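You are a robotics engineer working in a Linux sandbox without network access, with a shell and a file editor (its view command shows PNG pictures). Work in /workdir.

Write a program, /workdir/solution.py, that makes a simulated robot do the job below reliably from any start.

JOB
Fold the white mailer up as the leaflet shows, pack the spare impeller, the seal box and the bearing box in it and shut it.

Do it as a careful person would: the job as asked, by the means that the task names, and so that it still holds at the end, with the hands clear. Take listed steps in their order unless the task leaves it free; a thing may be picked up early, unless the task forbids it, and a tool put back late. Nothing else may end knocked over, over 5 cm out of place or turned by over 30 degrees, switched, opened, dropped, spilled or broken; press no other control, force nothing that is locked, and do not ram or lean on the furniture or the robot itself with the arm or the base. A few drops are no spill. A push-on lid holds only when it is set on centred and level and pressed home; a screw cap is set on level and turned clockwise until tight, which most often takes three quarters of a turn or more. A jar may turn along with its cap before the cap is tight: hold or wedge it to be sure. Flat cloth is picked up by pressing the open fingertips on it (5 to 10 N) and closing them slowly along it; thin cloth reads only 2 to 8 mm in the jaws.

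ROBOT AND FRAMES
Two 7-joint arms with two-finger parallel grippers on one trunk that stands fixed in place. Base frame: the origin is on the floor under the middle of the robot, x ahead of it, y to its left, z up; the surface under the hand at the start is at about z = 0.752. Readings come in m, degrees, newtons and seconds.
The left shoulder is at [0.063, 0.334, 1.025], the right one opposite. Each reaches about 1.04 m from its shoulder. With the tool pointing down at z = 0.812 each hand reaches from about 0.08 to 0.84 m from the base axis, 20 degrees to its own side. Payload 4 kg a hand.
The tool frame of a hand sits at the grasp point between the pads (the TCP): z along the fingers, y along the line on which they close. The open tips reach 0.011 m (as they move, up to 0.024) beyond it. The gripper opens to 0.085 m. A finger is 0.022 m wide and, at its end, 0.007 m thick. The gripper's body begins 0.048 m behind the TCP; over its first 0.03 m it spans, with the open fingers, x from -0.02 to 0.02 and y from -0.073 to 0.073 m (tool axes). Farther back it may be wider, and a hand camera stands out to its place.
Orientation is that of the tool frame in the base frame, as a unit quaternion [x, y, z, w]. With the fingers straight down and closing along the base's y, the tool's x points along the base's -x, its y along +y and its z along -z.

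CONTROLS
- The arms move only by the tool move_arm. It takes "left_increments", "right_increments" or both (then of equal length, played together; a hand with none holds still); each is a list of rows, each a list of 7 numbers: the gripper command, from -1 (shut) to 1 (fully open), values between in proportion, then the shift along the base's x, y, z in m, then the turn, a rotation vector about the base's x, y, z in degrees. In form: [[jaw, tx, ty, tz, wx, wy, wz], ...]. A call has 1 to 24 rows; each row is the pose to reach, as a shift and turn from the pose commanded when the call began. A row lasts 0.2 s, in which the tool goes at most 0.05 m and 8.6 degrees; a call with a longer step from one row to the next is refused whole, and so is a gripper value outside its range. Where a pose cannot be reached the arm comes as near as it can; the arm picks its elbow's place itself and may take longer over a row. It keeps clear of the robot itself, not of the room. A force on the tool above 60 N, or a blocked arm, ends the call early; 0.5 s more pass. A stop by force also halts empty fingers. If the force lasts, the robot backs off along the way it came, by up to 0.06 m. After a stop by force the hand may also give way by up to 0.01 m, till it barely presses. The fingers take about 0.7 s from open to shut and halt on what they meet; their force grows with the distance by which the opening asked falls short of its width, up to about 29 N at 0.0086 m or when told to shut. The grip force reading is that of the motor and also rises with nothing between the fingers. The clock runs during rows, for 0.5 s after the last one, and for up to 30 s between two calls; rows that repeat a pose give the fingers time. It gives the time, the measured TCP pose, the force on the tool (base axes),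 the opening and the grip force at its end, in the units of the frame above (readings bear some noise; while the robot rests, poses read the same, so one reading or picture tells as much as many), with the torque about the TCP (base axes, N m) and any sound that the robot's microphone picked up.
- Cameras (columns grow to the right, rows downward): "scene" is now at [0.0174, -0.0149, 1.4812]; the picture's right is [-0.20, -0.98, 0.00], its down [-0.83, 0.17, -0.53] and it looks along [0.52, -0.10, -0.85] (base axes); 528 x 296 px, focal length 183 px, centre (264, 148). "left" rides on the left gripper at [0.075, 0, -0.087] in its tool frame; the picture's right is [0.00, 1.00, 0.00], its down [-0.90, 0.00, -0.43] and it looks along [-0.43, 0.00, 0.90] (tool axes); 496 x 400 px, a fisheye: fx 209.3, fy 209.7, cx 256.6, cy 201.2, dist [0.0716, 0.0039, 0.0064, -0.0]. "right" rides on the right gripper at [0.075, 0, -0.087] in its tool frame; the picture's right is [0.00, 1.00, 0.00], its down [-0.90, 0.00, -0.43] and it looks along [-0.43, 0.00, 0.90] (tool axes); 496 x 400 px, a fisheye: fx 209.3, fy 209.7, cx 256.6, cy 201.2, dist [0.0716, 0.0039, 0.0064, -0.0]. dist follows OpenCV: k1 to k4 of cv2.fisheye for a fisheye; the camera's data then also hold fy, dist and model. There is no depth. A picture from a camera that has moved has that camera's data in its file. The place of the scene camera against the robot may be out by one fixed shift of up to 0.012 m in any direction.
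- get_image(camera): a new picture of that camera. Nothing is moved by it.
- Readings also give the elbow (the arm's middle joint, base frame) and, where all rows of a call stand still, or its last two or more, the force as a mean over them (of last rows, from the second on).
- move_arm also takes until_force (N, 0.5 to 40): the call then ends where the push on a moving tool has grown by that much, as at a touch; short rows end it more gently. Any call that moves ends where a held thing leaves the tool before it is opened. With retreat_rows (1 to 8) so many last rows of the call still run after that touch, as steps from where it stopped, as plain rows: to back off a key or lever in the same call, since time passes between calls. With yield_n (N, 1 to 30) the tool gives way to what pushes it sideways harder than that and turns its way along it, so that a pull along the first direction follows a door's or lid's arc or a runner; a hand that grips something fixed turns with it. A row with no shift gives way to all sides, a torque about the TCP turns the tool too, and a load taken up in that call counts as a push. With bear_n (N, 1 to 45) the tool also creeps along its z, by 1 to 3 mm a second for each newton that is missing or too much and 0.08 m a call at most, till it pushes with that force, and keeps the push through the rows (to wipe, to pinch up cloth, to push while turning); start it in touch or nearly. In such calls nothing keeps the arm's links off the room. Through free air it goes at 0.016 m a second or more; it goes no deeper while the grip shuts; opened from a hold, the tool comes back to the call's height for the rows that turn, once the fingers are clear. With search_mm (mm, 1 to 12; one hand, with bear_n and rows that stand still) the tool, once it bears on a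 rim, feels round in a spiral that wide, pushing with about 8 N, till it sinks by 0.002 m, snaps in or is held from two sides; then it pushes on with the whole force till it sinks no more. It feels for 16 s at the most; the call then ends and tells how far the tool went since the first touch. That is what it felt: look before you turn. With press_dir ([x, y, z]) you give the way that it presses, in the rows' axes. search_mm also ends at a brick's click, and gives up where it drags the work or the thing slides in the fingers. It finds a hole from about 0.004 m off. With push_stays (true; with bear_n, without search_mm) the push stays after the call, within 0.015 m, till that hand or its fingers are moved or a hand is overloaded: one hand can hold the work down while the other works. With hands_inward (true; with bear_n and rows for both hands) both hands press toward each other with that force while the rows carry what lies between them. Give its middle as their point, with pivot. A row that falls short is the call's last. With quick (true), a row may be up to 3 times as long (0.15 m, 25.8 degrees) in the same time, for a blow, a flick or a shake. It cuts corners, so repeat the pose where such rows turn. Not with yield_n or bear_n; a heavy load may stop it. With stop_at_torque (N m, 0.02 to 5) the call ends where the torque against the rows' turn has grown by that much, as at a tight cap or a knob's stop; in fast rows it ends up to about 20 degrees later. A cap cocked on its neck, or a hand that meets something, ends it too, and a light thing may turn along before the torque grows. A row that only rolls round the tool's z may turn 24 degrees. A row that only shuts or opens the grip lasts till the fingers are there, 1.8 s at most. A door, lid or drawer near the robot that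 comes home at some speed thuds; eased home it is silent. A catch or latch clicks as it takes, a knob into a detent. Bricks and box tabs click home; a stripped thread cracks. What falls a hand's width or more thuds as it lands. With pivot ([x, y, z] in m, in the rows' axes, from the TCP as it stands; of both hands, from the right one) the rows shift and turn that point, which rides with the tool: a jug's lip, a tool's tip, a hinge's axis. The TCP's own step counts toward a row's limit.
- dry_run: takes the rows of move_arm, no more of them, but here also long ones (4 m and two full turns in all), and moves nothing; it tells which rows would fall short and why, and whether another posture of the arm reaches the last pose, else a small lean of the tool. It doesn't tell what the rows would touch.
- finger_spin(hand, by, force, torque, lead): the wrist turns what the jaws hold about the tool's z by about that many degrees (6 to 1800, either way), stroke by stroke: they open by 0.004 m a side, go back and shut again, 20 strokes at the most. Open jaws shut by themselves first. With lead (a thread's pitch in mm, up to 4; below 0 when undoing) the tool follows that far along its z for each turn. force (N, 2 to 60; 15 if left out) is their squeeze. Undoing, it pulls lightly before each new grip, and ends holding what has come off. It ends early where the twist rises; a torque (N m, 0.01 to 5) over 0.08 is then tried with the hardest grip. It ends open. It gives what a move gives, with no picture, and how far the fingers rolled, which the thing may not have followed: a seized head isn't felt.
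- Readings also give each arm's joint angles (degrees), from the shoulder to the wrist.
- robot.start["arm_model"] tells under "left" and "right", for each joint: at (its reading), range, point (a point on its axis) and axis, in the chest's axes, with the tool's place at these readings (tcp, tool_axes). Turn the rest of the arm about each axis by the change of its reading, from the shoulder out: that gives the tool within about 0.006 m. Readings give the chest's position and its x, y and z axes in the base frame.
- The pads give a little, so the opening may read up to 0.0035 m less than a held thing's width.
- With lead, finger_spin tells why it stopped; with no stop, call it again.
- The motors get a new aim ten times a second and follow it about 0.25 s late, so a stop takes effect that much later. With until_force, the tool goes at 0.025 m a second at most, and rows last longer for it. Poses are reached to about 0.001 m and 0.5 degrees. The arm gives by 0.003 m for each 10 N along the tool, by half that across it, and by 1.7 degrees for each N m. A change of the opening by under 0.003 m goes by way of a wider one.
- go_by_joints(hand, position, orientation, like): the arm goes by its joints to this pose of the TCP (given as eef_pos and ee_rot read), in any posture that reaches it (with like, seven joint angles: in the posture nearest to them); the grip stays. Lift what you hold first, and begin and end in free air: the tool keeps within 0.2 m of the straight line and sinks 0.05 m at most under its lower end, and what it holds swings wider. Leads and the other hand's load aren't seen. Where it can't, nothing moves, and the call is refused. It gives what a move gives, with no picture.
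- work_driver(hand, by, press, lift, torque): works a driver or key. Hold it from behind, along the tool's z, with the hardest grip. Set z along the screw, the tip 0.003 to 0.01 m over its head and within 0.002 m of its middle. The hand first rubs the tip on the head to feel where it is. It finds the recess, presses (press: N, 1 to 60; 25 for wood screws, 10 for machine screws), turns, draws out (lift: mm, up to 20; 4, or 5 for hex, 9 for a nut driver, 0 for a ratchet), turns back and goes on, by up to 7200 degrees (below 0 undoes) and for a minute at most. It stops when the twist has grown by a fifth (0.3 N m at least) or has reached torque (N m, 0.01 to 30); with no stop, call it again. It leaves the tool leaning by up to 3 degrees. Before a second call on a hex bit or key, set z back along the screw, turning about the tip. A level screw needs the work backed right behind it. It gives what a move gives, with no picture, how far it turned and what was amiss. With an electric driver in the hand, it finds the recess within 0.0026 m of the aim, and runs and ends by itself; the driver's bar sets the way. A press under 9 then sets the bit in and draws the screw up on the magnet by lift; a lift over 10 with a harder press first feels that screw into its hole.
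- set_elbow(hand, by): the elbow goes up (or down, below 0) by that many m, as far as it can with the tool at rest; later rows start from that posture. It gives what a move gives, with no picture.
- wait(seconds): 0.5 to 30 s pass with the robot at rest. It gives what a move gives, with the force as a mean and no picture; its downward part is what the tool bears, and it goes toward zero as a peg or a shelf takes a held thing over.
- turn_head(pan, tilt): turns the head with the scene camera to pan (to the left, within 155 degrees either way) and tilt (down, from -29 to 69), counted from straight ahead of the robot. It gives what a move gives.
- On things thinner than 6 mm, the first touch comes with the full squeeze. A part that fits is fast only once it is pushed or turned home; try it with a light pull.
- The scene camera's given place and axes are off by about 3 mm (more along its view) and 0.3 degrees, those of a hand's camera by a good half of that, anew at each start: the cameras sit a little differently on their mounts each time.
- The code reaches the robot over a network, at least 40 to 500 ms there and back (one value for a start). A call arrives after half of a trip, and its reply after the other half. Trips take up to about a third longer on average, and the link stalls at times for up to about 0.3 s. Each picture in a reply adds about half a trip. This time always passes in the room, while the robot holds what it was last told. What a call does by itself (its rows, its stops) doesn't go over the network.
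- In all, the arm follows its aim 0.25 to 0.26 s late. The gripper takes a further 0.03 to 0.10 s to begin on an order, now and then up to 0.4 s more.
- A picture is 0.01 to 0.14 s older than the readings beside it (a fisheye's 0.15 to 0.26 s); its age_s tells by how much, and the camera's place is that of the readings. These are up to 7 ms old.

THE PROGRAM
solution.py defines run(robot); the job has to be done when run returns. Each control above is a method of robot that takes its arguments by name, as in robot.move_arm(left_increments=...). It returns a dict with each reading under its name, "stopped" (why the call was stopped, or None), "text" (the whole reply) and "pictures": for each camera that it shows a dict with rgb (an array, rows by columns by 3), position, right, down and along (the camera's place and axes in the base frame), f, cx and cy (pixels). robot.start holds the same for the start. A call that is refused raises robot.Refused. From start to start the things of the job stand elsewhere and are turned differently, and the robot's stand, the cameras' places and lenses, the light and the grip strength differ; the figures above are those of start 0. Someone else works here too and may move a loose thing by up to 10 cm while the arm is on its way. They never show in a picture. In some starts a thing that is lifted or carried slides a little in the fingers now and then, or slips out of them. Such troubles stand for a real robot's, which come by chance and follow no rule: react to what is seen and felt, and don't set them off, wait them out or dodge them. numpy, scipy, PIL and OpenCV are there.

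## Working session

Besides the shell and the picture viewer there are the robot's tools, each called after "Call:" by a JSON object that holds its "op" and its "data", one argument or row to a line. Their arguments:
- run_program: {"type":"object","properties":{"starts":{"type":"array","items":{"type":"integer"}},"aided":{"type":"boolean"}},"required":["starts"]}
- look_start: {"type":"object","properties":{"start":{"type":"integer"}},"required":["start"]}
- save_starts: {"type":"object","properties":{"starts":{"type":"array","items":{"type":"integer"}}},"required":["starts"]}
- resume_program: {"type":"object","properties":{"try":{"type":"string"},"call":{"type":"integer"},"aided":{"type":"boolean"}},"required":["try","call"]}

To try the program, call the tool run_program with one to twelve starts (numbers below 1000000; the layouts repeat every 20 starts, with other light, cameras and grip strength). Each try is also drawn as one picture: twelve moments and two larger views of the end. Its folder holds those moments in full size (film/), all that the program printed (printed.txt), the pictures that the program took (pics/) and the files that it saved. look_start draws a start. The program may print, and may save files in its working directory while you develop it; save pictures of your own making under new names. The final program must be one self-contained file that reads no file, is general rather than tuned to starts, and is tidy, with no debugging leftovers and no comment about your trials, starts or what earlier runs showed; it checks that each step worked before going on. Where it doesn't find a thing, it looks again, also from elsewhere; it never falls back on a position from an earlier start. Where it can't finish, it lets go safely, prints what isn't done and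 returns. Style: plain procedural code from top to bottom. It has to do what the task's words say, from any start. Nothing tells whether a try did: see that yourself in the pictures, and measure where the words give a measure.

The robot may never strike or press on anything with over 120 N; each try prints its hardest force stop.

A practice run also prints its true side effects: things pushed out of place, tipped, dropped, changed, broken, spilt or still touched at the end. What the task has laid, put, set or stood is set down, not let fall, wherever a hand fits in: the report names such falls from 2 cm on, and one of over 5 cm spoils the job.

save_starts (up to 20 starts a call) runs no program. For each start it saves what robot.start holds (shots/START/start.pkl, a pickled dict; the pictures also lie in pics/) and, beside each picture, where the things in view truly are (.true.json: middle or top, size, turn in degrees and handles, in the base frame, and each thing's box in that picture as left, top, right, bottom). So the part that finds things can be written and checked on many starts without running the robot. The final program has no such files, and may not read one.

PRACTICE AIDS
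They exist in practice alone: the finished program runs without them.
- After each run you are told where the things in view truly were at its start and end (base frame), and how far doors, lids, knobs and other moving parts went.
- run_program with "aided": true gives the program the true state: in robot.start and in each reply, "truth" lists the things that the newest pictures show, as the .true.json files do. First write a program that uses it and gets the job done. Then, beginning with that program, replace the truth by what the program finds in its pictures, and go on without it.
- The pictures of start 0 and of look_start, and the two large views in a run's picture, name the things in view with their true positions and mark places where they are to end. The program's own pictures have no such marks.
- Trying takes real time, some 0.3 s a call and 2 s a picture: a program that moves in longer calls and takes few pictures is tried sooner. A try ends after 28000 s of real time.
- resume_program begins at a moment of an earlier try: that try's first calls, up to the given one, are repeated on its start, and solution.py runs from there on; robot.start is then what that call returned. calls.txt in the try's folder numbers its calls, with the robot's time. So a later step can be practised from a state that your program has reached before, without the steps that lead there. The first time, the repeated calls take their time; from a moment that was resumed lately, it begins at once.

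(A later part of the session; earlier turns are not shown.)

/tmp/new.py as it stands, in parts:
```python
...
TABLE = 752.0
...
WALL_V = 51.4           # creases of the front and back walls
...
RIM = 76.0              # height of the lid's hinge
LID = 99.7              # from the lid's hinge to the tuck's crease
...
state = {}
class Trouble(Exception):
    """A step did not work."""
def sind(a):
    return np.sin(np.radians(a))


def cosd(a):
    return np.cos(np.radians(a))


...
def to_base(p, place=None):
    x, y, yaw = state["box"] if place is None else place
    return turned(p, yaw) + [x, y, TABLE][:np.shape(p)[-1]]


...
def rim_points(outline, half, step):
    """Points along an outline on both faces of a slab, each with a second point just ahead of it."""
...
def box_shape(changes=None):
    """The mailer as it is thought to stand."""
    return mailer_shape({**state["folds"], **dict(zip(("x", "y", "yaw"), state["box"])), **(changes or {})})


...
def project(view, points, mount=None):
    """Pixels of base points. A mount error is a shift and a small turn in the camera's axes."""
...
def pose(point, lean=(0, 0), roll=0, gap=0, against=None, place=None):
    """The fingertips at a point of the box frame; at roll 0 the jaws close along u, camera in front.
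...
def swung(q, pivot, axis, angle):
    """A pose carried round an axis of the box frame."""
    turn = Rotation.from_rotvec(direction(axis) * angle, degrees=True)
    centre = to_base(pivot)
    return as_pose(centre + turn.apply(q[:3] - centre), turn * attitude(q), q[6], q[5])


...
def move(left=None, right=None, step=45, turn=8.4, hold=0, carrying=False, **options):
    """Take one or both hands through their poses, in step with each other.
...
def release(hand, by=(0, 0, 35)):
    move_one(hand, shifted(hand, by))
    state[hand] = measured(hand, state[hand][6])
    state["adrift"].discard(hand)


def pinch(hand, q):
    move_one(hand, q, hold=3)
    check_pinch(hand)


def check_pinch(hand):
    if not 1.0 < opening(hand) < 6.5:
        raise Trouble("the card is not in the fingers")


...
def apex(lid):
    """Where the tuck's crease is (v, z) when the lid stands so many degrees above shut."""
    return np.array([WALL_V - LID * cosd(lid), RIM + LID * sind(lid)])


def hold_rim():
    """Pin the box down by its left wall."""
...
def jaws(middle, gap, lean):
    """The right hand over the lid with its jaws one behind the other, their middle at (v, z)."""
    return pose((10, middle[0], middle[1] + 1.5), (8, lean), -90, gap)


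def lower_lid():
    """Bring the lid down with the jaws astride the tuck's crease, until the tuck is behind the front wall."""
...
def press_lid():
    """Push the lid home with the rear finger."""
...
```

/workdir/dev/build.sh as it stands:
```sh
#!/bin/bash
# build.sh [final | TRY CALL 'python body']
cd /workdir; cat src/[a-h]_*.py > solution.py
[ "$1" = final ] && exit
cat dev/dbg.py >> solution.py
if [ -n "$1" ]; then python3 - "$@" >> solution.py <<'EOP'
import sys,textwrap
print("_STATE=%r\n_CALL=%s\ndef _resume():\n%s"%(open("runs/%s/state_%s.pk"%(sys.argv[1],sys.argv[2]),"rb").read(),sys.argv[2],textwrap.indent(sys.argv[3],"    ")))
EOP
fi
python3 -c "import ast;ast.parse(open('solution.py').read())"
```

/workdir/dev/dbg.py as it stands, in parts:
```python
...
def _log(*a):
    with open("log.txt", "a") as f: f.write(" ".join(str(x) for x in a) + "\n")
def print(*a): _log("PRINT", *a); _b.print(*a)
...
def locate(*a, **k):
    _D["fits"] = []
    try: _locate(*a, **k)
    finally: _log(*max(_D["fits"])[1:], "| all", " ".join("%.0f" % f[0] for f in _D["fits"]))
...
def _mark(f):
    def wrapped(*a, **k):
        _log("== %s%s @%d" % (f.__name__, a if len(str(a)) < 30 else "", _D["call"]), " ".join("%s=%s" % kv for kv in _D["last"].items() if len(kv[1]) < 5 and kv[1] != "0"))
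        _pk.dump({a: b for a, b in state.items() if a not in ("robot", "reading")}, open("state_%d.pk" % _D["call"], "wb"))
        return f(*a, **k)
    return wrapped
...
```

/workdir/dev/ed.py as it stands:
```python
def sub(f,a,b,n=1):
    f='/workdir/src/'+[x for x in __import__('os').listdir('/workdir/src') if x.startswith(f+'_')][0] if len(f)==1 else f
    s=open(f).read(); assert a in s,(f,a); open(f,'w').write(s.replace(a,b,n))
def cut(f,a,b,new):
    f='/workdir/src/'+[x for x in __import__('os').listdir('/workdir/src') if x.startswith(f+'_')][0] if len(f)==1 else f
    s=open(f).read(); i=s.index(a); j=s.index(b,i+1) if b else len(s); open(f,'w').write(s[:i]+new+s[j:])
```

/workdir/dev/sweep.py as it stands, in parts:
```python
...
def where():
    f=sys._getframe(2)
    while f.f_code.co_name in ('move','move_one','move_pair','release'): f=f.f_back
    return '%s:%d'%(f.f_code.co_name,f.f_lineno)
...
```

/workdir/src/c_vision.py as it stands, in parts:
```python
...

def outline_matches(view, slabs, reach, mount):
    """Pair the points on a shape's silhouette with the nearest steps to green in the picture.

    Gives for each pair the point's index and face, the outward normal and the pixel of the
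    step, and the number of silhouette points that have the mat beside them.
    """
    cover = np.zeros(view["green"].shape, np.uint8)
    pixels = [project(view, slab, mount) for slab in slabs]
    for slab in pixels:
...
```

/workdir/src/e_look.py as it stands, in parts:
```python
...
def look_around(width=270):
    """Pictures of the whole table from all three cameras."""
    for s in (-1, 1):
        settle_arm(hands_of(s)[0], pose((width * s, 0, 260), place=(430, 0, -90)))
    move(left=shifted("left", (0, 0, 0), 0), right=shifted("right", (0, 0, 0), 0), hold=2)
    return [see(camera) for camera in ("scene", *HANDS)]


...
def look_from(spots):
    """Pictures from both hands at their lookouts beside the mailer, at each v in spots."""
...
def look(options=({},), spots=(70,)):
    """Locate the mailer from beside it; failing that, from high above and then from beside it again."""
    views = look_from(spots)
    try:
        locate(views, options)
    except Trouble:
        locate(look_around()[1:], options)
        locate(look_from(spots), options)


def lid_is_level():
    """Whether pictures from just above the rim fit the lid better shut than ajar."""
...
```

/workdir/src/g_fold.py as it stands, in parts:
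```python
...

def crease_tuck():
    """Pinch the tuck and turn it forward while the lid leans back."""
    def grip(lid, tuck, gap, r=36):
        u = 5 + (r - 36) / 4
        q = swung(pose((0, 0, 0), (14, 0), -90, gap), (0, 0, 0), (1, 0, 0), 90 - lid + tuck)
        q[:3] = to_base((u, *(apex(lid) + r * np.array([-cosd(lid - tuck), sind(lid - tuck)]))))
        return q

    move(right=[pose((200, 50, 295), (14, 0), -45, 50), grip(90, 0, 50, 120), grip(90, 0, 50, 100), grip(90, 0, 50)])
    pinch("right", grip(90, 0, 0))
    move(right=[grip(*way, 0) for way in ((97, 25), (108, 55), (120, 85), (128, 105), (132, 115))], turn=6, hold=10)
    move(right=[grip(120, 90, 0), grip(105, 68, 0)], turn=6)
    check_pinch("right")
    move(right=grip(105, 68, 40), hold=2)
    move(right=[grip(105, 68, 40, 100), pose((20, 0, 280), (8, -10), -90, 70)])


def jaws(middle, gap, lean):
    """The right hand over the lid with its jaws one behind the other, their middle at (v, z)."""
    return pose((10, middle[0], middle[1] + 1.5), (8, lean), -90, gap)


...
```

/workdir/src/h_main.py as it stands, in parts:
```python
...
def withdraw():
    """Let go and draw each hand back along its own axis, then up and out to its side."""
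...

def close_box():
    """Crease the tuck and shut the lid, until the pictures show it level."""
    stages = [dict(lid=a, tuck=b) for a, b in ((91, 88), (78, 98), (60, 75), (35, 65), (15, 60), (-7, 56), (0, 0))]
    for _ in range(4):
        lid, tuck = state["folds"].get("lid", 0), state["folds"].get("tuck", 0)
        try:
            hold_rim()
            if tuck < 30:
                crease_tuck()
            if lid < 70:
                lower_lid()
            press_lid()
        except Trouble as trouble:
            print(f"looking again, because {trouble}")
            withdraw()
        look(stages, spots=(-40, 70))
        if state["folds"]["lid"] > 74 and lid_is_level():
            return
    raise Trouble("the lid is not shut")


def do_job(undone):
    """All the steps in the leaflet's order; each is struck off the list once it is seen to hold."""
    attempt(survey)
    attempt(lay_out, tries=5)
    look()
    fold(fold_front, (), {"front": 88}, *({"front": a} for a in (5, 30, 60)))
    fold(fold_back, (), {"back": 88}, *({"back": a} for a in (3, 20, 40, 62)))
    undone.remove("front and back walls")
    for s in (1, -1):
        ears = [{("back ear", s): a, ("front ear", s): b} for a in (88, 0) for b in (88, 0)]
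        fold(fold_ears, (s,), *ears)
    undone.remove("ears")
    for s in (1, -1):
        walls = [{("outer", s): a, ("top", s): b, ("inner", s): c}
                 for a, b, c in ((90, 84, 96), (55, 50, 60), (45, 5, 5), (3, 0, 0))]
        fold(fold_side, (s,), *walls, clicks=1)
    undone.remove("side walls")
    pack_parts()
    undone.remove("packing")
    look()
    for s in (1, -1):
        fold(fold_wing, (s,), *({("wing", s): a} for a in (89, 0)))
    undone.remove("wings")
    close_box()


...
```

```bash
cd /workdir && python3 - <<'EOF'
import sys; sys.path.insert(0,'dev')
from ed import sub,cut
sub('e','''    """Locate the mailer from beside it; failing that, from high above and then from beside it again."""
    views = look_from(spots)
    try:
        locate(views, options)
    except Trouble:
        locate(look_around()[1:], options)
        locate(look_from(spots), options)
''','''    """Locate the mailer from beside it, if need be first from high above. Gives the pictures."""
    views = look_from(spots)
    try:
        locate(views, options)
    except Trouble:
        locate(look_around()[1:], options)
        views = look_from(spots)
        locate(views, options)
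    return views


def measure_lid():
    """The angles of the lid and the tuck at which the mailer's silhouette covers most card and least mat."""
    stages = [dict(lid=lid, tuck=tuck) for lid, tuck in ((91, 88), (45, 55), (-7, 56), (0, 0))]
    views = look(stages, spots=(-40, 70))
    front, right, left = state["mat"]
    mat = np.array([(front, right), (front, left), (front + 490, left), (front + 490, right)])
    mat = rim_points(mat, 0, 30)[0, 0] + [0, 0, TABLE]
    worth = [np.where(view["green"] > 0.6, -2, covered(view, [mat]) & (view["rgb"].mean(2) > 60)) for view in views]

    def filled(angles):
        faces = [slab[0, 0] for slab in box_shape(dict(zip(("lid", "tuck"), angles)))]
        return sum(values[covered(view, faces)].sum() for view, values in zip(views, worth))

    return max(((lid, tuck) for lid in range(91, -20, -6) for tuck in range(90, -1, -10)), key=filled)
''')
sub('c','''def outline_matches(''','''def covered(view, outlines):
    """Which pixels of a picture lie within any of the outlines."""
    cover = np.zeros(view["green"].shape, np.uint8)
    for outline in outlines:
        cv2.fillPoly(cover, [np.int32(np.clip(project(view, outline), -2000, 2000) * 16)], 1, shift=4)
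    return cover > 0


def outline_matches(''')
cut('g','def crease_tuck():','def jaws(','''def raise_lid():
    """Lift a half shut lid from under its tuck and bend it back, so that it stands again."""
    def under(angle, u=56):
        return pose((u, WALL_V - 118 * cosd(angle), RIM - 17 + 118 * sind(angle)), (52, 0), -15)

    move(right=[pose((230, -60, 130), (40, 0), -15), under(13, 130), under(13)], hold=2)
    move(right=[under(angle) for angle in range(24, 125, 10)], step=15, hold=10)
    move(right=[under(angle) for angle in range(110, 49, -12)] + [under(50, 200)])
    release("left", (-15, 0, 35))


def crease_tuck(lid, tuck):
    """Pinch the tuck where it stands and turn it forward while the lid leans back."""
    def grip(lid, tuck, gap, r=36):
        u = 5 + (r - 36) / 4
        q = swung(pose((0, 0, 0), (14, 0), -90, gap), (0, 0, 0), (1, 0, 0), 90 - lid + tuck)
        q[:3] = to_base((u, *(apex(lid) + r * np.array([-cosd(lid - tuck), sind(lid - tuck)]))))
        return q

    move(right=[pose((200, 50, 295), (14, 0), -45, 50)] + [grip(90 - lid, tuck, 50, r) for r in (120, 100, 36)])
    pinch("right", grip(90 - lid, tuck, 0))
    ways = ((97, 25), (108, 55), (120, 85), (128, 105), (132, 115))
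    move(right=[grip(*way, 0) for way in ways if way[1] > tuck + 20], turn=6, hold=10)
    move(right=[grip(120, 90, 0), grip(105, 68, 0)], turn=6)
    check_pinch("right")
    move(right=grip(105, 68, 40), hold=2)
    move(right=[grip(105, 68, 40, 100), pose((20, 0, 280), (8, -10), -90, 70)])


''')
cut('h','def close_box():','def do_job','''def close_box():
    """Crease the tuck and shut the lid, until the pictures show it level."""
    lid = tuck = 0
    for _ in range(6):
        try:
            hold_rim()
            if lid < 22:
                crease_tuck(lid, tuck)
                lower_lid()
                press_lid()
            elif lid < 70:
                raise_lid()
            else:
                press_lid()
        except Trouble as trouble:
            print(f"looking again, because {trouble}")
            withdraw()
        lid, tuck = measure_lid()
        if lid > 70 and lid_is_level():
            return
    raise Trouble("the lid is not shut")


''')
EOF
cat >> dev/dbg.py <<'EOF'
_measure_lid = measure_lid
def measure_lid():
    r = _measure_lid(); _log("   LID", r); return r
raise_lid = _mark(raise_lid)
EOF
grep "^== hold_rim" runs/054_start117/log.txt | cut -c1-24; ls runs/054_start117/state_*; wc -l runs/054_start117/calls.txt; head -2 runs/054_start117/calls.txt
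dev/build.sh 054_start117 426 '
lid, tuck = measure_lid()
hold_rim(); raise_lid(); lid, tuck = measure_lid()
hold_rim(); crease_tuck(lid, tuck); lower_lid(); press_lid(); measure_lid(); print(lid_is_level())'
```

```text
== hold_rim() @357 lbe=9
== hold_rim() @382 lbe=8
== hold_rim() @404 lbe=9
== hold_rim() @426 lbe=9
== hold_rim() @448 lbe=9
== hold_rim() @470 lbe=9
runs/054_start117/state_357.pk
runs/054_start117/state_360.pk
runs/054_start117/state_367.pk
runs/054_start117/state_382.pk
runs/054_start117/state_385.pk
runs/054_start117/state_389.pk
runs/054_start117/state_404.pk
runs/054_start117/state_407.pk
runs/054_start117/state_411.pk
runs/054_start117/state_426.pk
runs/054_start117/state_429.pk
runs/054_start117/state_433.pk
runs/054_start117/state_448.pk
runs/054_start117/state_451.pk
runs/054_start117/state_455.pk
runs/054_start117/state_470.pk
runs/054_start117/state_473.pk
runs/054_start117/state_477.pk
492 runs/054_start117/calls.txt
1 1.1 s turn_head
2 2.9 s go_by_joints
```

Call:
{"op": "resume_program", "data": {
  "try": "054_start117",
  "call": 426,
  "aided": true
}}

```text
start 117: the program ran to its end; ended at 903 s after 62 calls; force stops 0; side effects: none; picture: runs/055_start117/film.png
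truly, at the start (base frame, m): white mailer middle [0.559, -0.032, 0.753], turned -120.0 degrees; spare impeller middle [0.512, 0.337, 0.76], turned -50.0 degrees; white mailer inside top [0.563, -0.034, 0.755], turned -120.0 degrees; seal box middle [0.563, -0.266, 0.76], turned -25.0 degrees; bearing box middle [0.612, -0.338, 0.76], turned 88.0 degrees; white mailer left front ear middle [0.539, 0.109, 0.753], turned to -0.0 degrees (shut 90.0, open 0.0); white mailer right inner wall middle [0.455, -0.216, 0.753], turned to 0.0 degrees (shut 90.0, open 0.0); white mailer right wall top middle [0.475, -0.182, 0.753], turned to 0.0 degrees (shut 90.0, open 0.0); white mailer right back ear middle [0.58, -0.174, 0.753], turned to 0.0 degrees (shut 90.0, open 0.0); white mailer left wall top middle [0.644, 0.117, 0.753], turned to 0.0 degrees (shut 90.0, open 0.0); white mailer left outer wall middle [0.624, 0.082, 0.753], turned to -0.0 degrees (shut 90.0, open 0.0); white mailer right lid wing middle [0.658, -0.214, 0.753], turned to 0.0 degrees (shut 90.0, open 0.0); white mailer left inner wall middle [0.664, 0.152, 0.753], turned to 0.0 degrees (shut 90.0, open 0.0); white mailer right outer wall middle [0.495, -0.146, 0.753], turned to -0.0 degrees (shut 90.0, open 0.0); white mailer front wall middle [0.482, 0.011, 0.753], turned to -0.0 degrees (shut 90.0, open 0.0); white mailer left back ear middle [0.691, 0.023, 0.753], turned to 0.0 degrees (shut 90.0, open 0.0)
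truly, at the end (base frame, m): white mailer right wall top middle [0.52, -0.09, 0.829], turned to 88.1 degrees (shut 90.0, open 0.0); white mailer left wall top middle [0.531, 0.09, 0.828], turned to 91.4 degrees (shut 90.0, open 0.0); white mailer left outer wall middle [0.531, 0.094, 0.791], turned to 89.6 degrees (shut 90.0, open 0.0); white mailer right outer wall middle [0.519, -0.093, 0.791], turned to 89.6 degrees (shut 90.0, open 0.0); white mailer right lid wing middle [0.523, -0.082, 0.799], turned to 89.2 degrees (shut 90.0, open 0.0); white mailer right inner wall middle [0.52, -0.086, 0.792], turned to 91.4 degrees (shut 90.0, open 0.0); white mailer left inner wall middle [0.531, 0.086, 0.792], turned to 88.1 degrees (shut 90.0, open 0.0); white mailer left front ear middle [0.499, 0.092, 0.792], turned to 89.4 degrees (shut 90.0, open 0.0); white mailer right front ear middle [0.487, -0.088, 0.792], turned to 89.4 degrees (shut 90.0, open 0.0); white mailer lid middle [0.526, 0.0, 0.826], turned to 91.6 degrees (shut 90.0, open 0.0); white mailer back wall middle [0.576, -0.003, 0.791], turned to 91.0 degrees (shut 90.0, open 0.0); white mailer tuck flap middle [0.477, 0.003, 0.79], turned to 87.9 degrees (shut 90.0, open 0.0); white mailer front wall middle [0.47, 0.004, 0.79], turned to 83.9 degrees (shut 90.0, open 0.0); leaflet middle [1.008, 0.059, 0.885], turned -94.0 degrees
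truly, parts that move: white mailer left front ear turns from 90 (shut) to 0 (open) degrees: -0 at the start, -0 to 90.9 on the way, 89.4 at the end; white mailer right inner wall turns from 90 (shut) to 0 (open) degrees: 0 at the start, 0 to 91.4 on the way, 91.4 at the end; white mailer right wall top turns from 90 (shut) to 0 (open) degrees: 0 at the start, 0 to 90.9 on the way, 88.1 at the end; white mailer right back ear turns from 90 (shut) to 0 (open) degrees: 0 at the start, 0 to 89.5 on the way, 89.5 at the end; white mailer left wall top turns from 90 (shut) to 0 (open) degrees: 0 at the start, 0 to 91.5 on the way, 91.4 at the end; white mailer left outer wall turns from 90 (shut) to 0 (open) degrees: -0 at the start, -0 to 90.3 on the way, 89.6 at the end; white mailer right lid wing turns from 90 (shut) to 0 (open) degrees: 0 at the start, 0 to 89.2 on the way, 89.2 at the end; white mailer left inner wall turns from 90 (shut) to 0 (open) degrees: 0 at the start, 0 to 88.1 on the way, 88.1 at the end
True
```

```bash
cd /workdir && grep -v "look_from\|get_image" runs/055_start117/log.txt | cut -c1-190; dev/build.sh 054_start117 404 'lid, tuck = measure_lid()
hold_rim(); raise_lid(); lid, tuck = measure_lid()
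hold_rim(); crease_tuck(lid, tuck); lower_lid(); press_lid(); measure_lid(); print(lid_is_level())'
```

```text
   FIT (522.6,0.6,-93.5) err(-1.4,-0.4,-0.5) 1139 0.95 rwing=86 lwing=87 lid=50 tuck=48 | all 997 1082 686 744
   LID (49, 50)
== hold_rim() @436 liw=88 llw=91 low=90 lwt=92 rbe=90 rfe=89 riw=89 rlw=89 row=90 rwt=90 tf=44 lfe=89 lid=50
#437 790s hold_rim:1277  L(-203,-1,200)F(0,-0,-0)g60.0
#438 794s hold_rim:1277  L(-99,-0,82)F(-0,0,1)g60.0 | bw=91 fw=84
#439 796s hold_rim:1278  L(-98,1,75)F(-1,-3,22)g64.0 | lfe=90
== raise_lid() @439 liw=88 llw=91 low=90 lwt=92 rbe=90 rfe=89 riw=89 rlw=89 row=90 rwt=90 tf=44 lfe=90 lid=50 bw=91 fw=84
#440 799s raise_lid:1286  L(-98,1,74)F(-1,-4,24)g64.6 R(57,-65,88)F(3,0,0) | bea=(20,27,12)y179t1 lfe=91 lwt=91 sea=(50,-19,12)y178t1 imp=(-47,22,11)y3t1 tf=48 mai=(-0,1,2)y-1t1
#441 804s raise_lid:1287  L(-98,1,74)F(-1,-3,25)g64.6 R(56,117,157)F(1,-1,-1) | bw=84 bea=(20,27,11)y179 lid=-36 rwt=89 sea=(51,-18,11)y178 imp=(-47,22,11)y3 tf=37 mai=(0,2,1)y0
#442 806s raise_lid:1287  L(-98,1,74)F(-2,-4,24)g64.6 R(56,117,157)F(-0,-2,-0) | bea=(20,28,11)y179
#443 809s raise_lid:1288  L(-98,1,74)F(-0,-4,24)g64.6 R(200,-24,150)F(-1,-1,-1) | lfe=90 lid=-5 imp=(-47,23,11)y3 tf=43
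#444 810s raise_lid:1289  L(-113,-1,89)F(1,-0,1)g60.1 | lfe=89 STOP stopped in row 1 (left hand): the held thing left the tool; the commanded pose is now the measured one
#445 811s raise_lid:1289  L(-113,1,109)F(0,-0,0)g60.1
   FIT (523.4,0.7,-93.4) err(-1.6,0.7,-0.4) 1357 0.89 rwing=90 lwing=86 lid=-4 tuck=56 | all 1087 720 1211 1195
   LID (-17, 50)
== hold_rim() @456 liw=88 llw=91 low=90 lwt=91 rbe=89 rfe=89 riw=90 rlw=89 row=90 rwt=89 tf=43 lfe=89 lid=-5 bw=84 fw=84 lbe=89
#457 836s hold_rim:1277  L(-203,-0,201)F(-0,-1,1)g60.4
#458 840s hold_rim:1277  L(-98,0,83)F(-0,-0,0)g60.4
#459 841s hold_rim:1278  L(-98,1,75)F(-0,-2,20)g64.1 | lbe=90 lfe=90
== crease_tuck(-17, 50) @459 liw=88 llw=91 low=90 lwt=91 rbe=89 rfe=89 riw=90 rlw=89 row=90 rwt=89 tf=43 lfe=90 lid=-5 bw=84 fw=84 lbe=90
#460 845s crease_tuck:1300  L(-98,2,75)F(-1,-4,24)g64.8 R(5,60,200)F(-0,0,-0)g50.0
#461 846s crease_tuck:1301  L(-97,2,75)F(-0,-4,24)g64.8 R(6,61,201)F(-1,1,2)g3.0 | lid=-4
#462 851s crease_tuck:1303  L(-97,2,75)F(-0,-3,24)g64.8 R(6,85,167)F(-1,3,9)g3.2 | lid=-28 tf=109
#463 853s crease_tuck:1304  L(-97,2,75)F(-1,-4,24)g64.8 R(6,49,194)F(-2,-0,-1)g2.9 | bw=86 lid=-5 tf=62
#464 854s crease_tuck:1306  L(-97,2,75)F(-1,-3,23)g64.8 R(5,48,195)F(0,1,-0)g40.2 | tf=60
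#465 857s crease_tuck:1307  L(-97,2,75)F(-0,-4,25)g64.8 R(20,-1,281)F(1,0,1)g70.9 | mai=(1,2,1)y-1
== lower_lid() @465 liw=88 llw=91 low=90 lwt=91 rbe=89 rfe=89 riw=90 rlw=89 row=90 rwt=89 tf=60 lfe=90 lid=-5 bw=86 fw=84 lbe=90
#466 858s lower_lid:1326  L(-97,2,75)F(-1,-3,24)g64.8 R(10,118,245)F(-1,0,0)g70.9
#467 864s lower_lid:1327  L(-97,2,75)F(-0,-3,23)g64.8 R(10,6,145)F(0,-1,2)g45.1 | lid=37 sea=(51,-17,11)y178 tf=96
#468 865s lower_lid:1327  L(-97,2,75)F(-1,-4,24)g64.8 R(10,7,145)F(0,-2,2)g45.1
#469 869s lower_lid:1330  L(-97,2,75)F(-1,-3,23)g64.8 R(10,-24,93)F(0,-0,3)g44.7 | lid=77
== press_lid() @469 liw=88 llw=91 low=90 lwt=91 rbe=89 rfe=89 riw=90 rlw=89 row=90 rwt=89 tf=96 lfe=90 lid=77 bw=86 fw=84 lbe=90
#470 874s press_lid:1343  L(-97,2,75)F(-1,-3,23)g64.8 R(10,-55,75)F(0,1,7)g67.9 | lid=92 rwt=88 tf=88
#471 875s press_lid:1345  L(-97,2,75)F(-1,-4,24)g65.3 R(10,-56,133)F(1,-0,-0)g66.3 | bw=91
#472 876s press_lid:1346  L(-112,1,89)F(-1,-1,1)g60.0 | lfe=89 STOP stopped in row 1 (left hand): the held thing left the tool; the commanded pose is now the measured one
#473 877s press_lid:1346  L(-112,2,110)F(0,-1,-1)g60.0
   FIT (523.8,0.3,-93.5) err(-1.2,0.3,0.5) 1574 0.94 rwing=87 lwing=87 lid=85 tuck=89 | all 1478 1049 851 921
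   LID (91, 90)
#485 900s lid_is_level:725  L(-210,59,80)F(-1,-0,-0) R(211,60,80)F(-0,-1,-1)
#488 903s lid_is_level:727  L(-240,70,179)F(0,1,-0) R(239,71,180)F(0,-0,0)
PRINT True
== END liw=88 llw=91 low=90 lwt=91 rbe=90 rfe=89 riw=91 rlw=89 row=90 rwt=88 tf=88 lfe=89 lid=92 bw=91 fw=84 lbe=90
```

Call:
{"op": "resume_program", "data": {
  "try": "054_start117",
  "call": 404,
  "aided": true
}}

```text
start 117: the program ran to its end; ended at 855 s after 62 calls; force stops 0; side effects: none; picture: runs/056_start117/film.png
truly, at the start (base frame, m): white mailer middle [0.559, -0.032, 0.753], turned -120.0 degrees; spare impeller middle [0.512, 0.337, 0.76], turned -50.0 degrees; white mailer inside top [0.563, -0.034, 0.755], turned -120.0 degrees; seal box middle [0.563, -0.266, 0.76], turned -25.0 degrees; bearing box middle [0.612, -0.338, 0.76], turned 88.0 degrees; white mailer left front ear middle [0.539, 0.109, 0.753], turned to -0.0 degrees (shut 90.0, open 0.0); white mailer right inner wall middle [0.455, -0.216, 0.753], turned to 0.0 degrees (shut 90.0, open 0.0); white mailer right wall top middle [0.475, -0.182, 0.753], turned to 0.0 degrees (shut 90.0, open 0.0); white mailer right back ear middle [0.58, -0.174, 0.753], turned to 0.0 degrees (shut 90.0, open 0.0); white mailer left wall top middle [0.644, 0.117, 0.753], turned to 0.0 degrees (shut 90.0, open 0.0); white mailer left outer wall middle [0.624, 0.082, 0.753], turned to -0.0 degrees (shut 90.0, open 0.0); white mailer right lid wing middle [0.658, -0.214, 0.753], turned to 0.0 degrees (shut 90.0, open 0.0); white mailer left inner wall middle [0.664, 0.152, 0.753], turned to 0.0 degrees (shut 90.0, open 0.0); white mailer right outer wall middle [0.495, -0.146, 0.753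], turned to -0.0 degrees (shut 90.0, open 0.0); white mailer front wall middle [0.482, 0.011, 0.753], turned to -0.0 degrees (shut 90.0, open 0.0); white mailer left back ear middle [0.691, 0.023, 0.753], turned to 0.0 degrees (shut 90.0, open 0.0)
truly, at the end (base frame, m): white mailer right wall top middle [0.52, -0.09, 0.829], turned to 87.9 degrees (shut 90.0, open 0.0); white mailer left wall top middle [0.531, 0.09, 0.828], turned to 91.1 degrees (shut 90.0, open 0.0); white mailer right outer wall middle [0.52, -0.093, 0.791], turned to 89.6 degrees (shut 90.0, open 0.0); white mailer left outer wall middle [0.531, 0.094, 0.791], turned to 89.6 degrees (shut 90.0, open 0.0); white mailer right lid wing middle [0.523, -0.082, 0.799], turned to 89.2 degrees (shut 90.0, open 0.0); white mailer right inner wall middle [0.52, -0.086, 0.792], turned to 91.6 degrees (shut 90.0, open 0.0); white mailer left inner wall middle [0.53, 0.086, 0.792], turned to 88.3 degrees (shut 90.0, open 0.0); white mailer right front ear middle [0.488, -0.088, 0.792], turned to 89.4 degrees (shut 90.0, open 0.0); white mailer left front ear middle [0.498, 0.092, 0.792], turned to 89.4 degrees (shut 90.0, open 0.0); white mailer lid middle [0.526, 0.0, 0.826], turned to 91.6 degrees (shut 90.0, open 0.0); white mailer back wall middle [0.576, -0.003, 0.791], turned to 91.0 degrees (shut 90.0, open 0.0); white mailer tuck flap middle [0.477, 0.003, 0.79], turned to 87.9 degrees (shut 90.0, open 0.0); white mailer front wall middle [0.47, 0.003, 0.79], turned to 83.7 degrees (shut 90.0, open 0.0); leaflet middle [1.008, 0.059, 0.885], turned -94.0 degrees
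truly, parts that move: white mailer left front ear turns from 90 (shut) to 0 (open) degrees: -0 at the start, -0 to 90 on the way, 89.4 at the end; white mailer right inner wall turns from 90 (shut) to 0 (open) degrees: 0 at the start, 0 to 91.6 on the way, 91.6 at the end; white mailer right wall top turns from 90 (shut) to 0 (open) degrees: 0 at the start, 0 to 90.9 on the way, 87.9 at the end; white mailer right back ear turns from 90 (shut) to 0 (open) degrees: 0 at the start, 0 to 89.5 on the way, 89.5 at the end; white mailer left wall top turns from 90 (shut) to 0 (open) degrees: 0 at the start, 0 to 91.5 on the way, 91.1 at the end; white mailer left outer wall turns from 90 (shut) to 0 (open) degrees: -0 at the start, -0 to 90.3 on the way, 89.6 at the end; white mailer right lid wing turns from 90 (shut) to 0 (open) degrees: 0 at the start, 0 to 89.2 on the way, 89.2 at the end; white mailer left inner wall turns from 90 (shut) to 0 (open) degrees: 0 at the start, 0 to 88.4 on the way, 88.3 at the end
True
```

```bash
cd /workdir && grep -v "look_from\|get_image" runs/056_start117/log.txt | grep "raise_lid\|LID\|crease\|END\|PRINT\|CRASH" | cut -c1-190
```

```text
   LID (43, 40)
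== raise_lid() @417 liw=88 llw=91 low=90 lwt=91 rbe=90 rfe=89 riw=89 rlw=89 row=90 rwt=90 tf=65 lfe=90 lid=37 bw=91 fw=84
#418 748s raise_lid:1286  L(-97,1,75)F(-2,-4,25)g64.2 R(54,-67,86)F(3,-1,2) | sea=(50,-18,12)y178 tf=67 mai=(-0,2,2)y0
#419 753s raise_lid:1287  L(-97,1,75)F(0,-4,24)g64.2 R(57,116,157)F(-0,-2,-2) | bw=84 bea=(20,28,11)y-180 lwt=92 lid=-36 rwt=89 sea=(51,-17,11)y178 imp=(-47,22,11)y3 tf=41 mai=(-0,3,2)y0
#420 755s raise_lid:1287  L(-97,1,75)F(-2,-3,24)g64.2 R(57,116,157)F(-1,-1,-2) | sea=(51,-16,11)y179 mai=(1,3,1)y0
#421 759s raise_lid:1288  L(-97,1,75)F(-0,-3,25)g64.2 R(200,-26,151)F(0,-0,-0) | lid=-5 sea=(51,-16,11)y178 tf=52
#422 760s raise_lid:1289  L(-114,-1,92)F(0,-0,1)g59.9 | lfe=89 lwt=91 rlw=88 STOP stopped in row 1 (left hand): the held thing left the tool; the commanded pose is now the measured one
#423 761s raise_lid:1289  L(-112,2,110)F(0,-1,0)g59.9
   LID (-17, 60)
== crease_tuck(-17, 60) @437 liw=88 llw=91 low=90 lwt=91 rbe=89 rfe=89 riw=91 rlw=88 row=90 rwt=89 tf=52 lfe=90 lid=-5 bw=84 fw=84 lbe=90
#438 797s crease_tuck:1300  L(-97,1,75)F(-1,-3,25)g64.0 R(5,57,196)F(0,-0,0)g50.5 | imp=(-46,22,11)y3
#439 799s crease_tuck:1301  L(-97,1,75)F(-0,-3,24)g64.0 R(4,57,198)F(-2,0,1)g3.0 | lid=-4 tf=54
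#440 803s crease_tuck:1303  L(-97,1,75)F(-1,-3,24)g64.0 R(4,86,167)F(-3,2,7)g3.0 | lid=-28 tf=109
#441 805s crease_tuck:1304  L(-97,1,75)F(0,-3,24)g64.5 R(4,49,194)F(-5,-0,2)g3.0 | lid=-2 tf=62
#442 806s crease_tuck:1306  L(-97,1,75)F(-0,-3,24)g64.0 R(6,48,193)F(-0,0,0)g40.0
#443 810s crease_tuck:1307  L(-97,1,75)F(-1,-3,23)g64.0 R(19,-1,280)F(0,-0,0)g70.2
   LID (91, 90)
PRINT True
== END liw=88 llw=91 low=90 lwt=91 rbe=90 rfe=89 riw=92 rlw=89 row=90 rwt=88 tf=88 lfe=89 lid=92 bw=91 fw=84 lbe=90
```

```bash
cd /workdir && python3 - <<'EOF'
import sys; sys.path.insert(0,'dev')
from ed import sub,cut
sub('g','under(13, 130), under(13)]','under(16, 130), under(16)]')
EOF
dev/build.sh 053_start115 270 '
pack_parts(); look()
for s in (1, -1):
    fold(fold_wing, (s,), *({("wing", s): a} for a in (89, 0)))
close_box(); print("done")'
```

```text
(no output)
```

Call:
{"op": "resume_program", "data": {
  "try": "053_start115",
  "call": 270,
  "aided": true
}}

```text
start 115: the program ran to its end; ended at 650 s after 86 calls; force stops 0; side effects: none; picture: runs/057_start115/film.png
truly, at the start (base frame, m): white mailer middle [0.465, 0.067, 0.753], turned -59.0 degrees; spare impeller middle [0.418, 0.339, 0.76], turned -18.0 degrees; white mailer inside top [0.468, 0.069, 0.755], turned -59.0 degrees; seal box middle [0.494, -0.325, 0.76], turned 54.0 degrees; bearing box middle [0.435, -0.219, 0.76], turned -146.0 degrees; white mailer left back ear middle [0.481, 0.209, 0.753], turned to 0.0 degrees (shut 90.0, open 0.0); white mailer left lid wing middle [0.558, 0.252, 0.753], turned to 0.0 degrees (shut 90.0, open 0.0); white mailer back wall middle [0.541, 0.113, 0.753], turned to -0.0 degrees (shut 90.0, open 0.0); white mailer left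 outer wall middle [0.397, 0.179, 0.753], turned to -0.0 degrees (shut 90.0, open 0.0); white mailer left wall top middle [0.376, 0.214, 0.753], turned to 0.0 degrees (shut 90.0, open 0.0); white mailer lid middle [0.616, 0.159, 0.753], turned to -0.0 degrees (shut 90.0, open 0.0); white mailer left inner wall middle [0.355, 0.249, 0.753], turned to 0.0 degrees (shut 90.0, open 0.0); white mailer tuck flap middle [0.687, 0.202, 0.753], turned to -0.0 degrees (shut 90.0, open 0.0); white mailer left front ear middle [0.331, 0.119, 0.753], turned to -0.0 degrees (shut 90.0, open 0.0); white mailer right back ear middle [0.598, 0.016, 0.753], turned to 0.0 degrees (shut 90.0, open 0.0); white mailer front wall middle [0.389, 0.021, 0.753], turned to -0.0 degrees (shut 90.0, open 0.0)
truly, at the end (base frame, m): white mailer left wall top middle [0.428, 0.093, 0.828], turned to 92.0 degrees (shut 90.0, open 0.0); white mailer right wall top middle [0.43, -0.087, 0.828], turned to 90.8 degrees (shut 90.0, open 0.0); white mailer left outer wall middle [0.428, 0.096, 0.791], turned to 89.6 degrees (shut 90.0, open 0.0); white mailer right outer wall middle [0.43, -0.091, 0.791], turned to 89.6 degrees (shut 90.0, open 0.0); white mailer right lid wing middle [0.433, -0.079, 0.799], turned to 89.2 degrees (shut 90.0, open 0.0); white mailer left inner wall middle [0.428, 0.089, 0.792], turned to 87.5 degrees (shut 90.0, open 0.0); white mailer right inner wall middle [0.43, -0.084, 0.792], turned to 88.6 degrees (shut 90.0, open 0.0); white mailer left front ear middle [0.399, 0.093, 0.79], turned to 89.5 degrees (shut 90.0, open 0.0); white mailer lid middle [0.429, 0.003, 0.826], turned to 91.6 degrees (shut 90.0, open 0.0); white mailer back wall middle [0.48, 0.004,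 0.791], turned to 91.0 degrees (shut 90.0, open 0.0); white mailer tuck flap middle [0.38, 0.002, 0.79], turned to 88.0 degrees (shut 90.0, open 0.0); white mailer front wall middle [0.377, 0.002, 0.791], turned to 89.1 degrees (shut 90.0, open 0.0)
truly, parts that move: white mailer left back ear turns from 90 (shut) to 0 (open) degrees: 0 at the start, -27.2 to 152.1 on the way, 89.5 at the end; white mailer left lid wing turns from 90 (shut) to 0 (open) degrees: 0 at the start, 0 to 160.8 on the way, 90.8 at the end; white mailer back wall turns from 90 (shut) to 0 (open) degrees: -0 at the start, -0 to 147.5 on the way, 91 at the end; white mailer left outer wall turns from 90 (shut) to 0 (open) degrees: -0 at the start, -0.1 to 90.3 on the way, 89.6 at the end; white mailer left wall top turns from 90 (shut) to 0 (open) degrees: 0 at the start, 0 to 93.3 on the way, 92 at the end; white mailer lid turns from 90 (shut) to 0 (open) degrees: -0 at the start, -32 to 91.6 on the way, 91.6 at the end; white mailer left inner wall turns from 90 (shut) to 0 (open) degrees: 0 at the start, 0 to 110.5 on the way, 87.5 at the end; white mailer tuck flap turns from 90 (shut) to 0 (open) degrees: -0 at the start, -0.4 to 112.7 on the way, 88 at the end
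done
```

```bash
cd /workdir && grep -v "look_from\|get_image" runs/057_start115/log.txt | grep "pack:\|pick:\|set_down\|LID\|FIT\|END\|PRINT\|CRASH" | cut -c1-190
```

```text
#273 483s pick:823  R(266,159,58)F(0,-0,0)g76.4 | row=90
#275 484s pick:833  R(269,160,30)F(1,1,-0)g60.4
#276 486s pick:834  R(268,160,6)F(0,-1,-0)g60.4 | riw=88
#277 488s pick:837  R(269,160,5)F(-1,1,-1)g43.5 | bea=(267,161,8)y-57
#279 489s pick:840  R(267,159,15)F(-0,1,-1)g43.5 | bea=(266,161,18)y-57
#280 490s pick:842  R(267,158,26)F(1,0,-1)g43.5 | bea=(266,160,29)y-57
#281 495s pack:994  R(226,26,26)F(0,1,0)g43.5 | bw=84 bea=(226,24,29)y89 rfe=90
#282 499s pack:996  R(20,26,32)F(0,1,-0)g43.5 | bea=(20,24,35)y89 fw=90
#283 501s set_down:854  R(19,26,8)F(-0,1,0)g43.5 | bea=(19,24,11)y89 STOP stopped in row 6 (right hand): the force on the tool changed by as much as was asked; the commanded pose now lies on
#284 503s set_down:856  R(20,26,8)F(1,-1,0)g51.9
#285 504s pack:999  R(20,25,34)F(0,1,-1)g51.9
#286 506s pack:1007  R(240,71,176)F(0,0,-0)
   FIT (432.6,2.2,-89.1) err(0.6,0.2,-0.1) 568 0.90 rinner=96 louter=89 ltop=84 linner=96 | all 509
   FIT (432.4,2.2,-89.1) err(0.4,0.2,-0.1) 571 0.88 rinner=96 louter=89 ltop=84 linner=96 | all 501
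   FIT (431.9,2.5,-89.1) err(0.9,-0.5,-0.1) 509 0.86 louter=90 ltop=84 linner=96 rwing=86 | all 438 356
   FIT (428.7,2.9,-89.1) err(0.7,-0.1,-0.1) 538 0.90 ltop=84 linner=96 rwing=84 lwing=89 | all 482 391
   FIT (428.4,2.4,-89.3) err(-0.6,-0.6,-0.3) 1640 0.92 rwing=84 lwing=93 lid=83 tuck=91 | all 1503 1006 842 905
   LID (85, 90)
PRINT done
== END lbe=90 lfe=90 liw=88 llw=91 low=90 lwt=92 lid=92 rbe=90 rlw=89 rwt=91 tf=88 row=90 riw=89 bw=91 rfe=90 fw=89
```

```bash
cd /workdir && dev/build.sh final && awk 'length>120' solution.py | head && wc -l solution.py && python3 -c "import ast;ast.parse(open('solution.py').read())" && grep -n -i "debug\|dbg\|log(\|open(\|imwrite\|truth" solution.py | head -20
```

```text
1513 solution.py
260:    layers = np.dstack([np.log(view["rgb"].mean(2) + 10), 0.3 * view["green"]])
```

```bash
cd /workdir && cat dev/build.sh && ls && ls dev && ls src
```

```text
#!/bin/bash
# build.sh [final | TRY CALL 'python body']
cd /workdir; cat src/[a-h]_*.py > solution.py
[ "$1" = final ] && exit
cat dev/dbg.py >> solution.py
if [ -n "$1" ]; then python3 - "$@" >> solution.py <<'EOP'
import sys,textwrap
print("_STATE=%r\n_CALL=%s\ndef _resume():\n%s"%(open("runs/%s/state_%s.pk"%(sys.argv[1],sys.argv[2]),"rb").read(),sys.argv[2],textwrap.indent(sys.argv[3],"    ")))
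EOP
fi
python3 -c "import ast;ast.parse(open('solution.py').read())"
dev
pics
runs
shots
solution.py
src
start0
build.sh
cam.py
chk.py
dbg.py
e1.py
e10.py
e11.py
e12.py
e13.py
e14.py
e14_ok.py
e15.py
e2.py
e3.py
e4.py
e5.py
e6.py
e7.py
e8.py
e9.py
ed.py
final_v1.py
inside.py
lib0.py
lib1.py
model.py
mont.py
reach.py
show.sh
side.py
slides.py
sum.sh
sweep.py
t.py
v.py
a_head.py
b_shape.py
c_vision.py
d_motion.py
e_look.py
f_parts.py
g_fold.py
h_main.py
```

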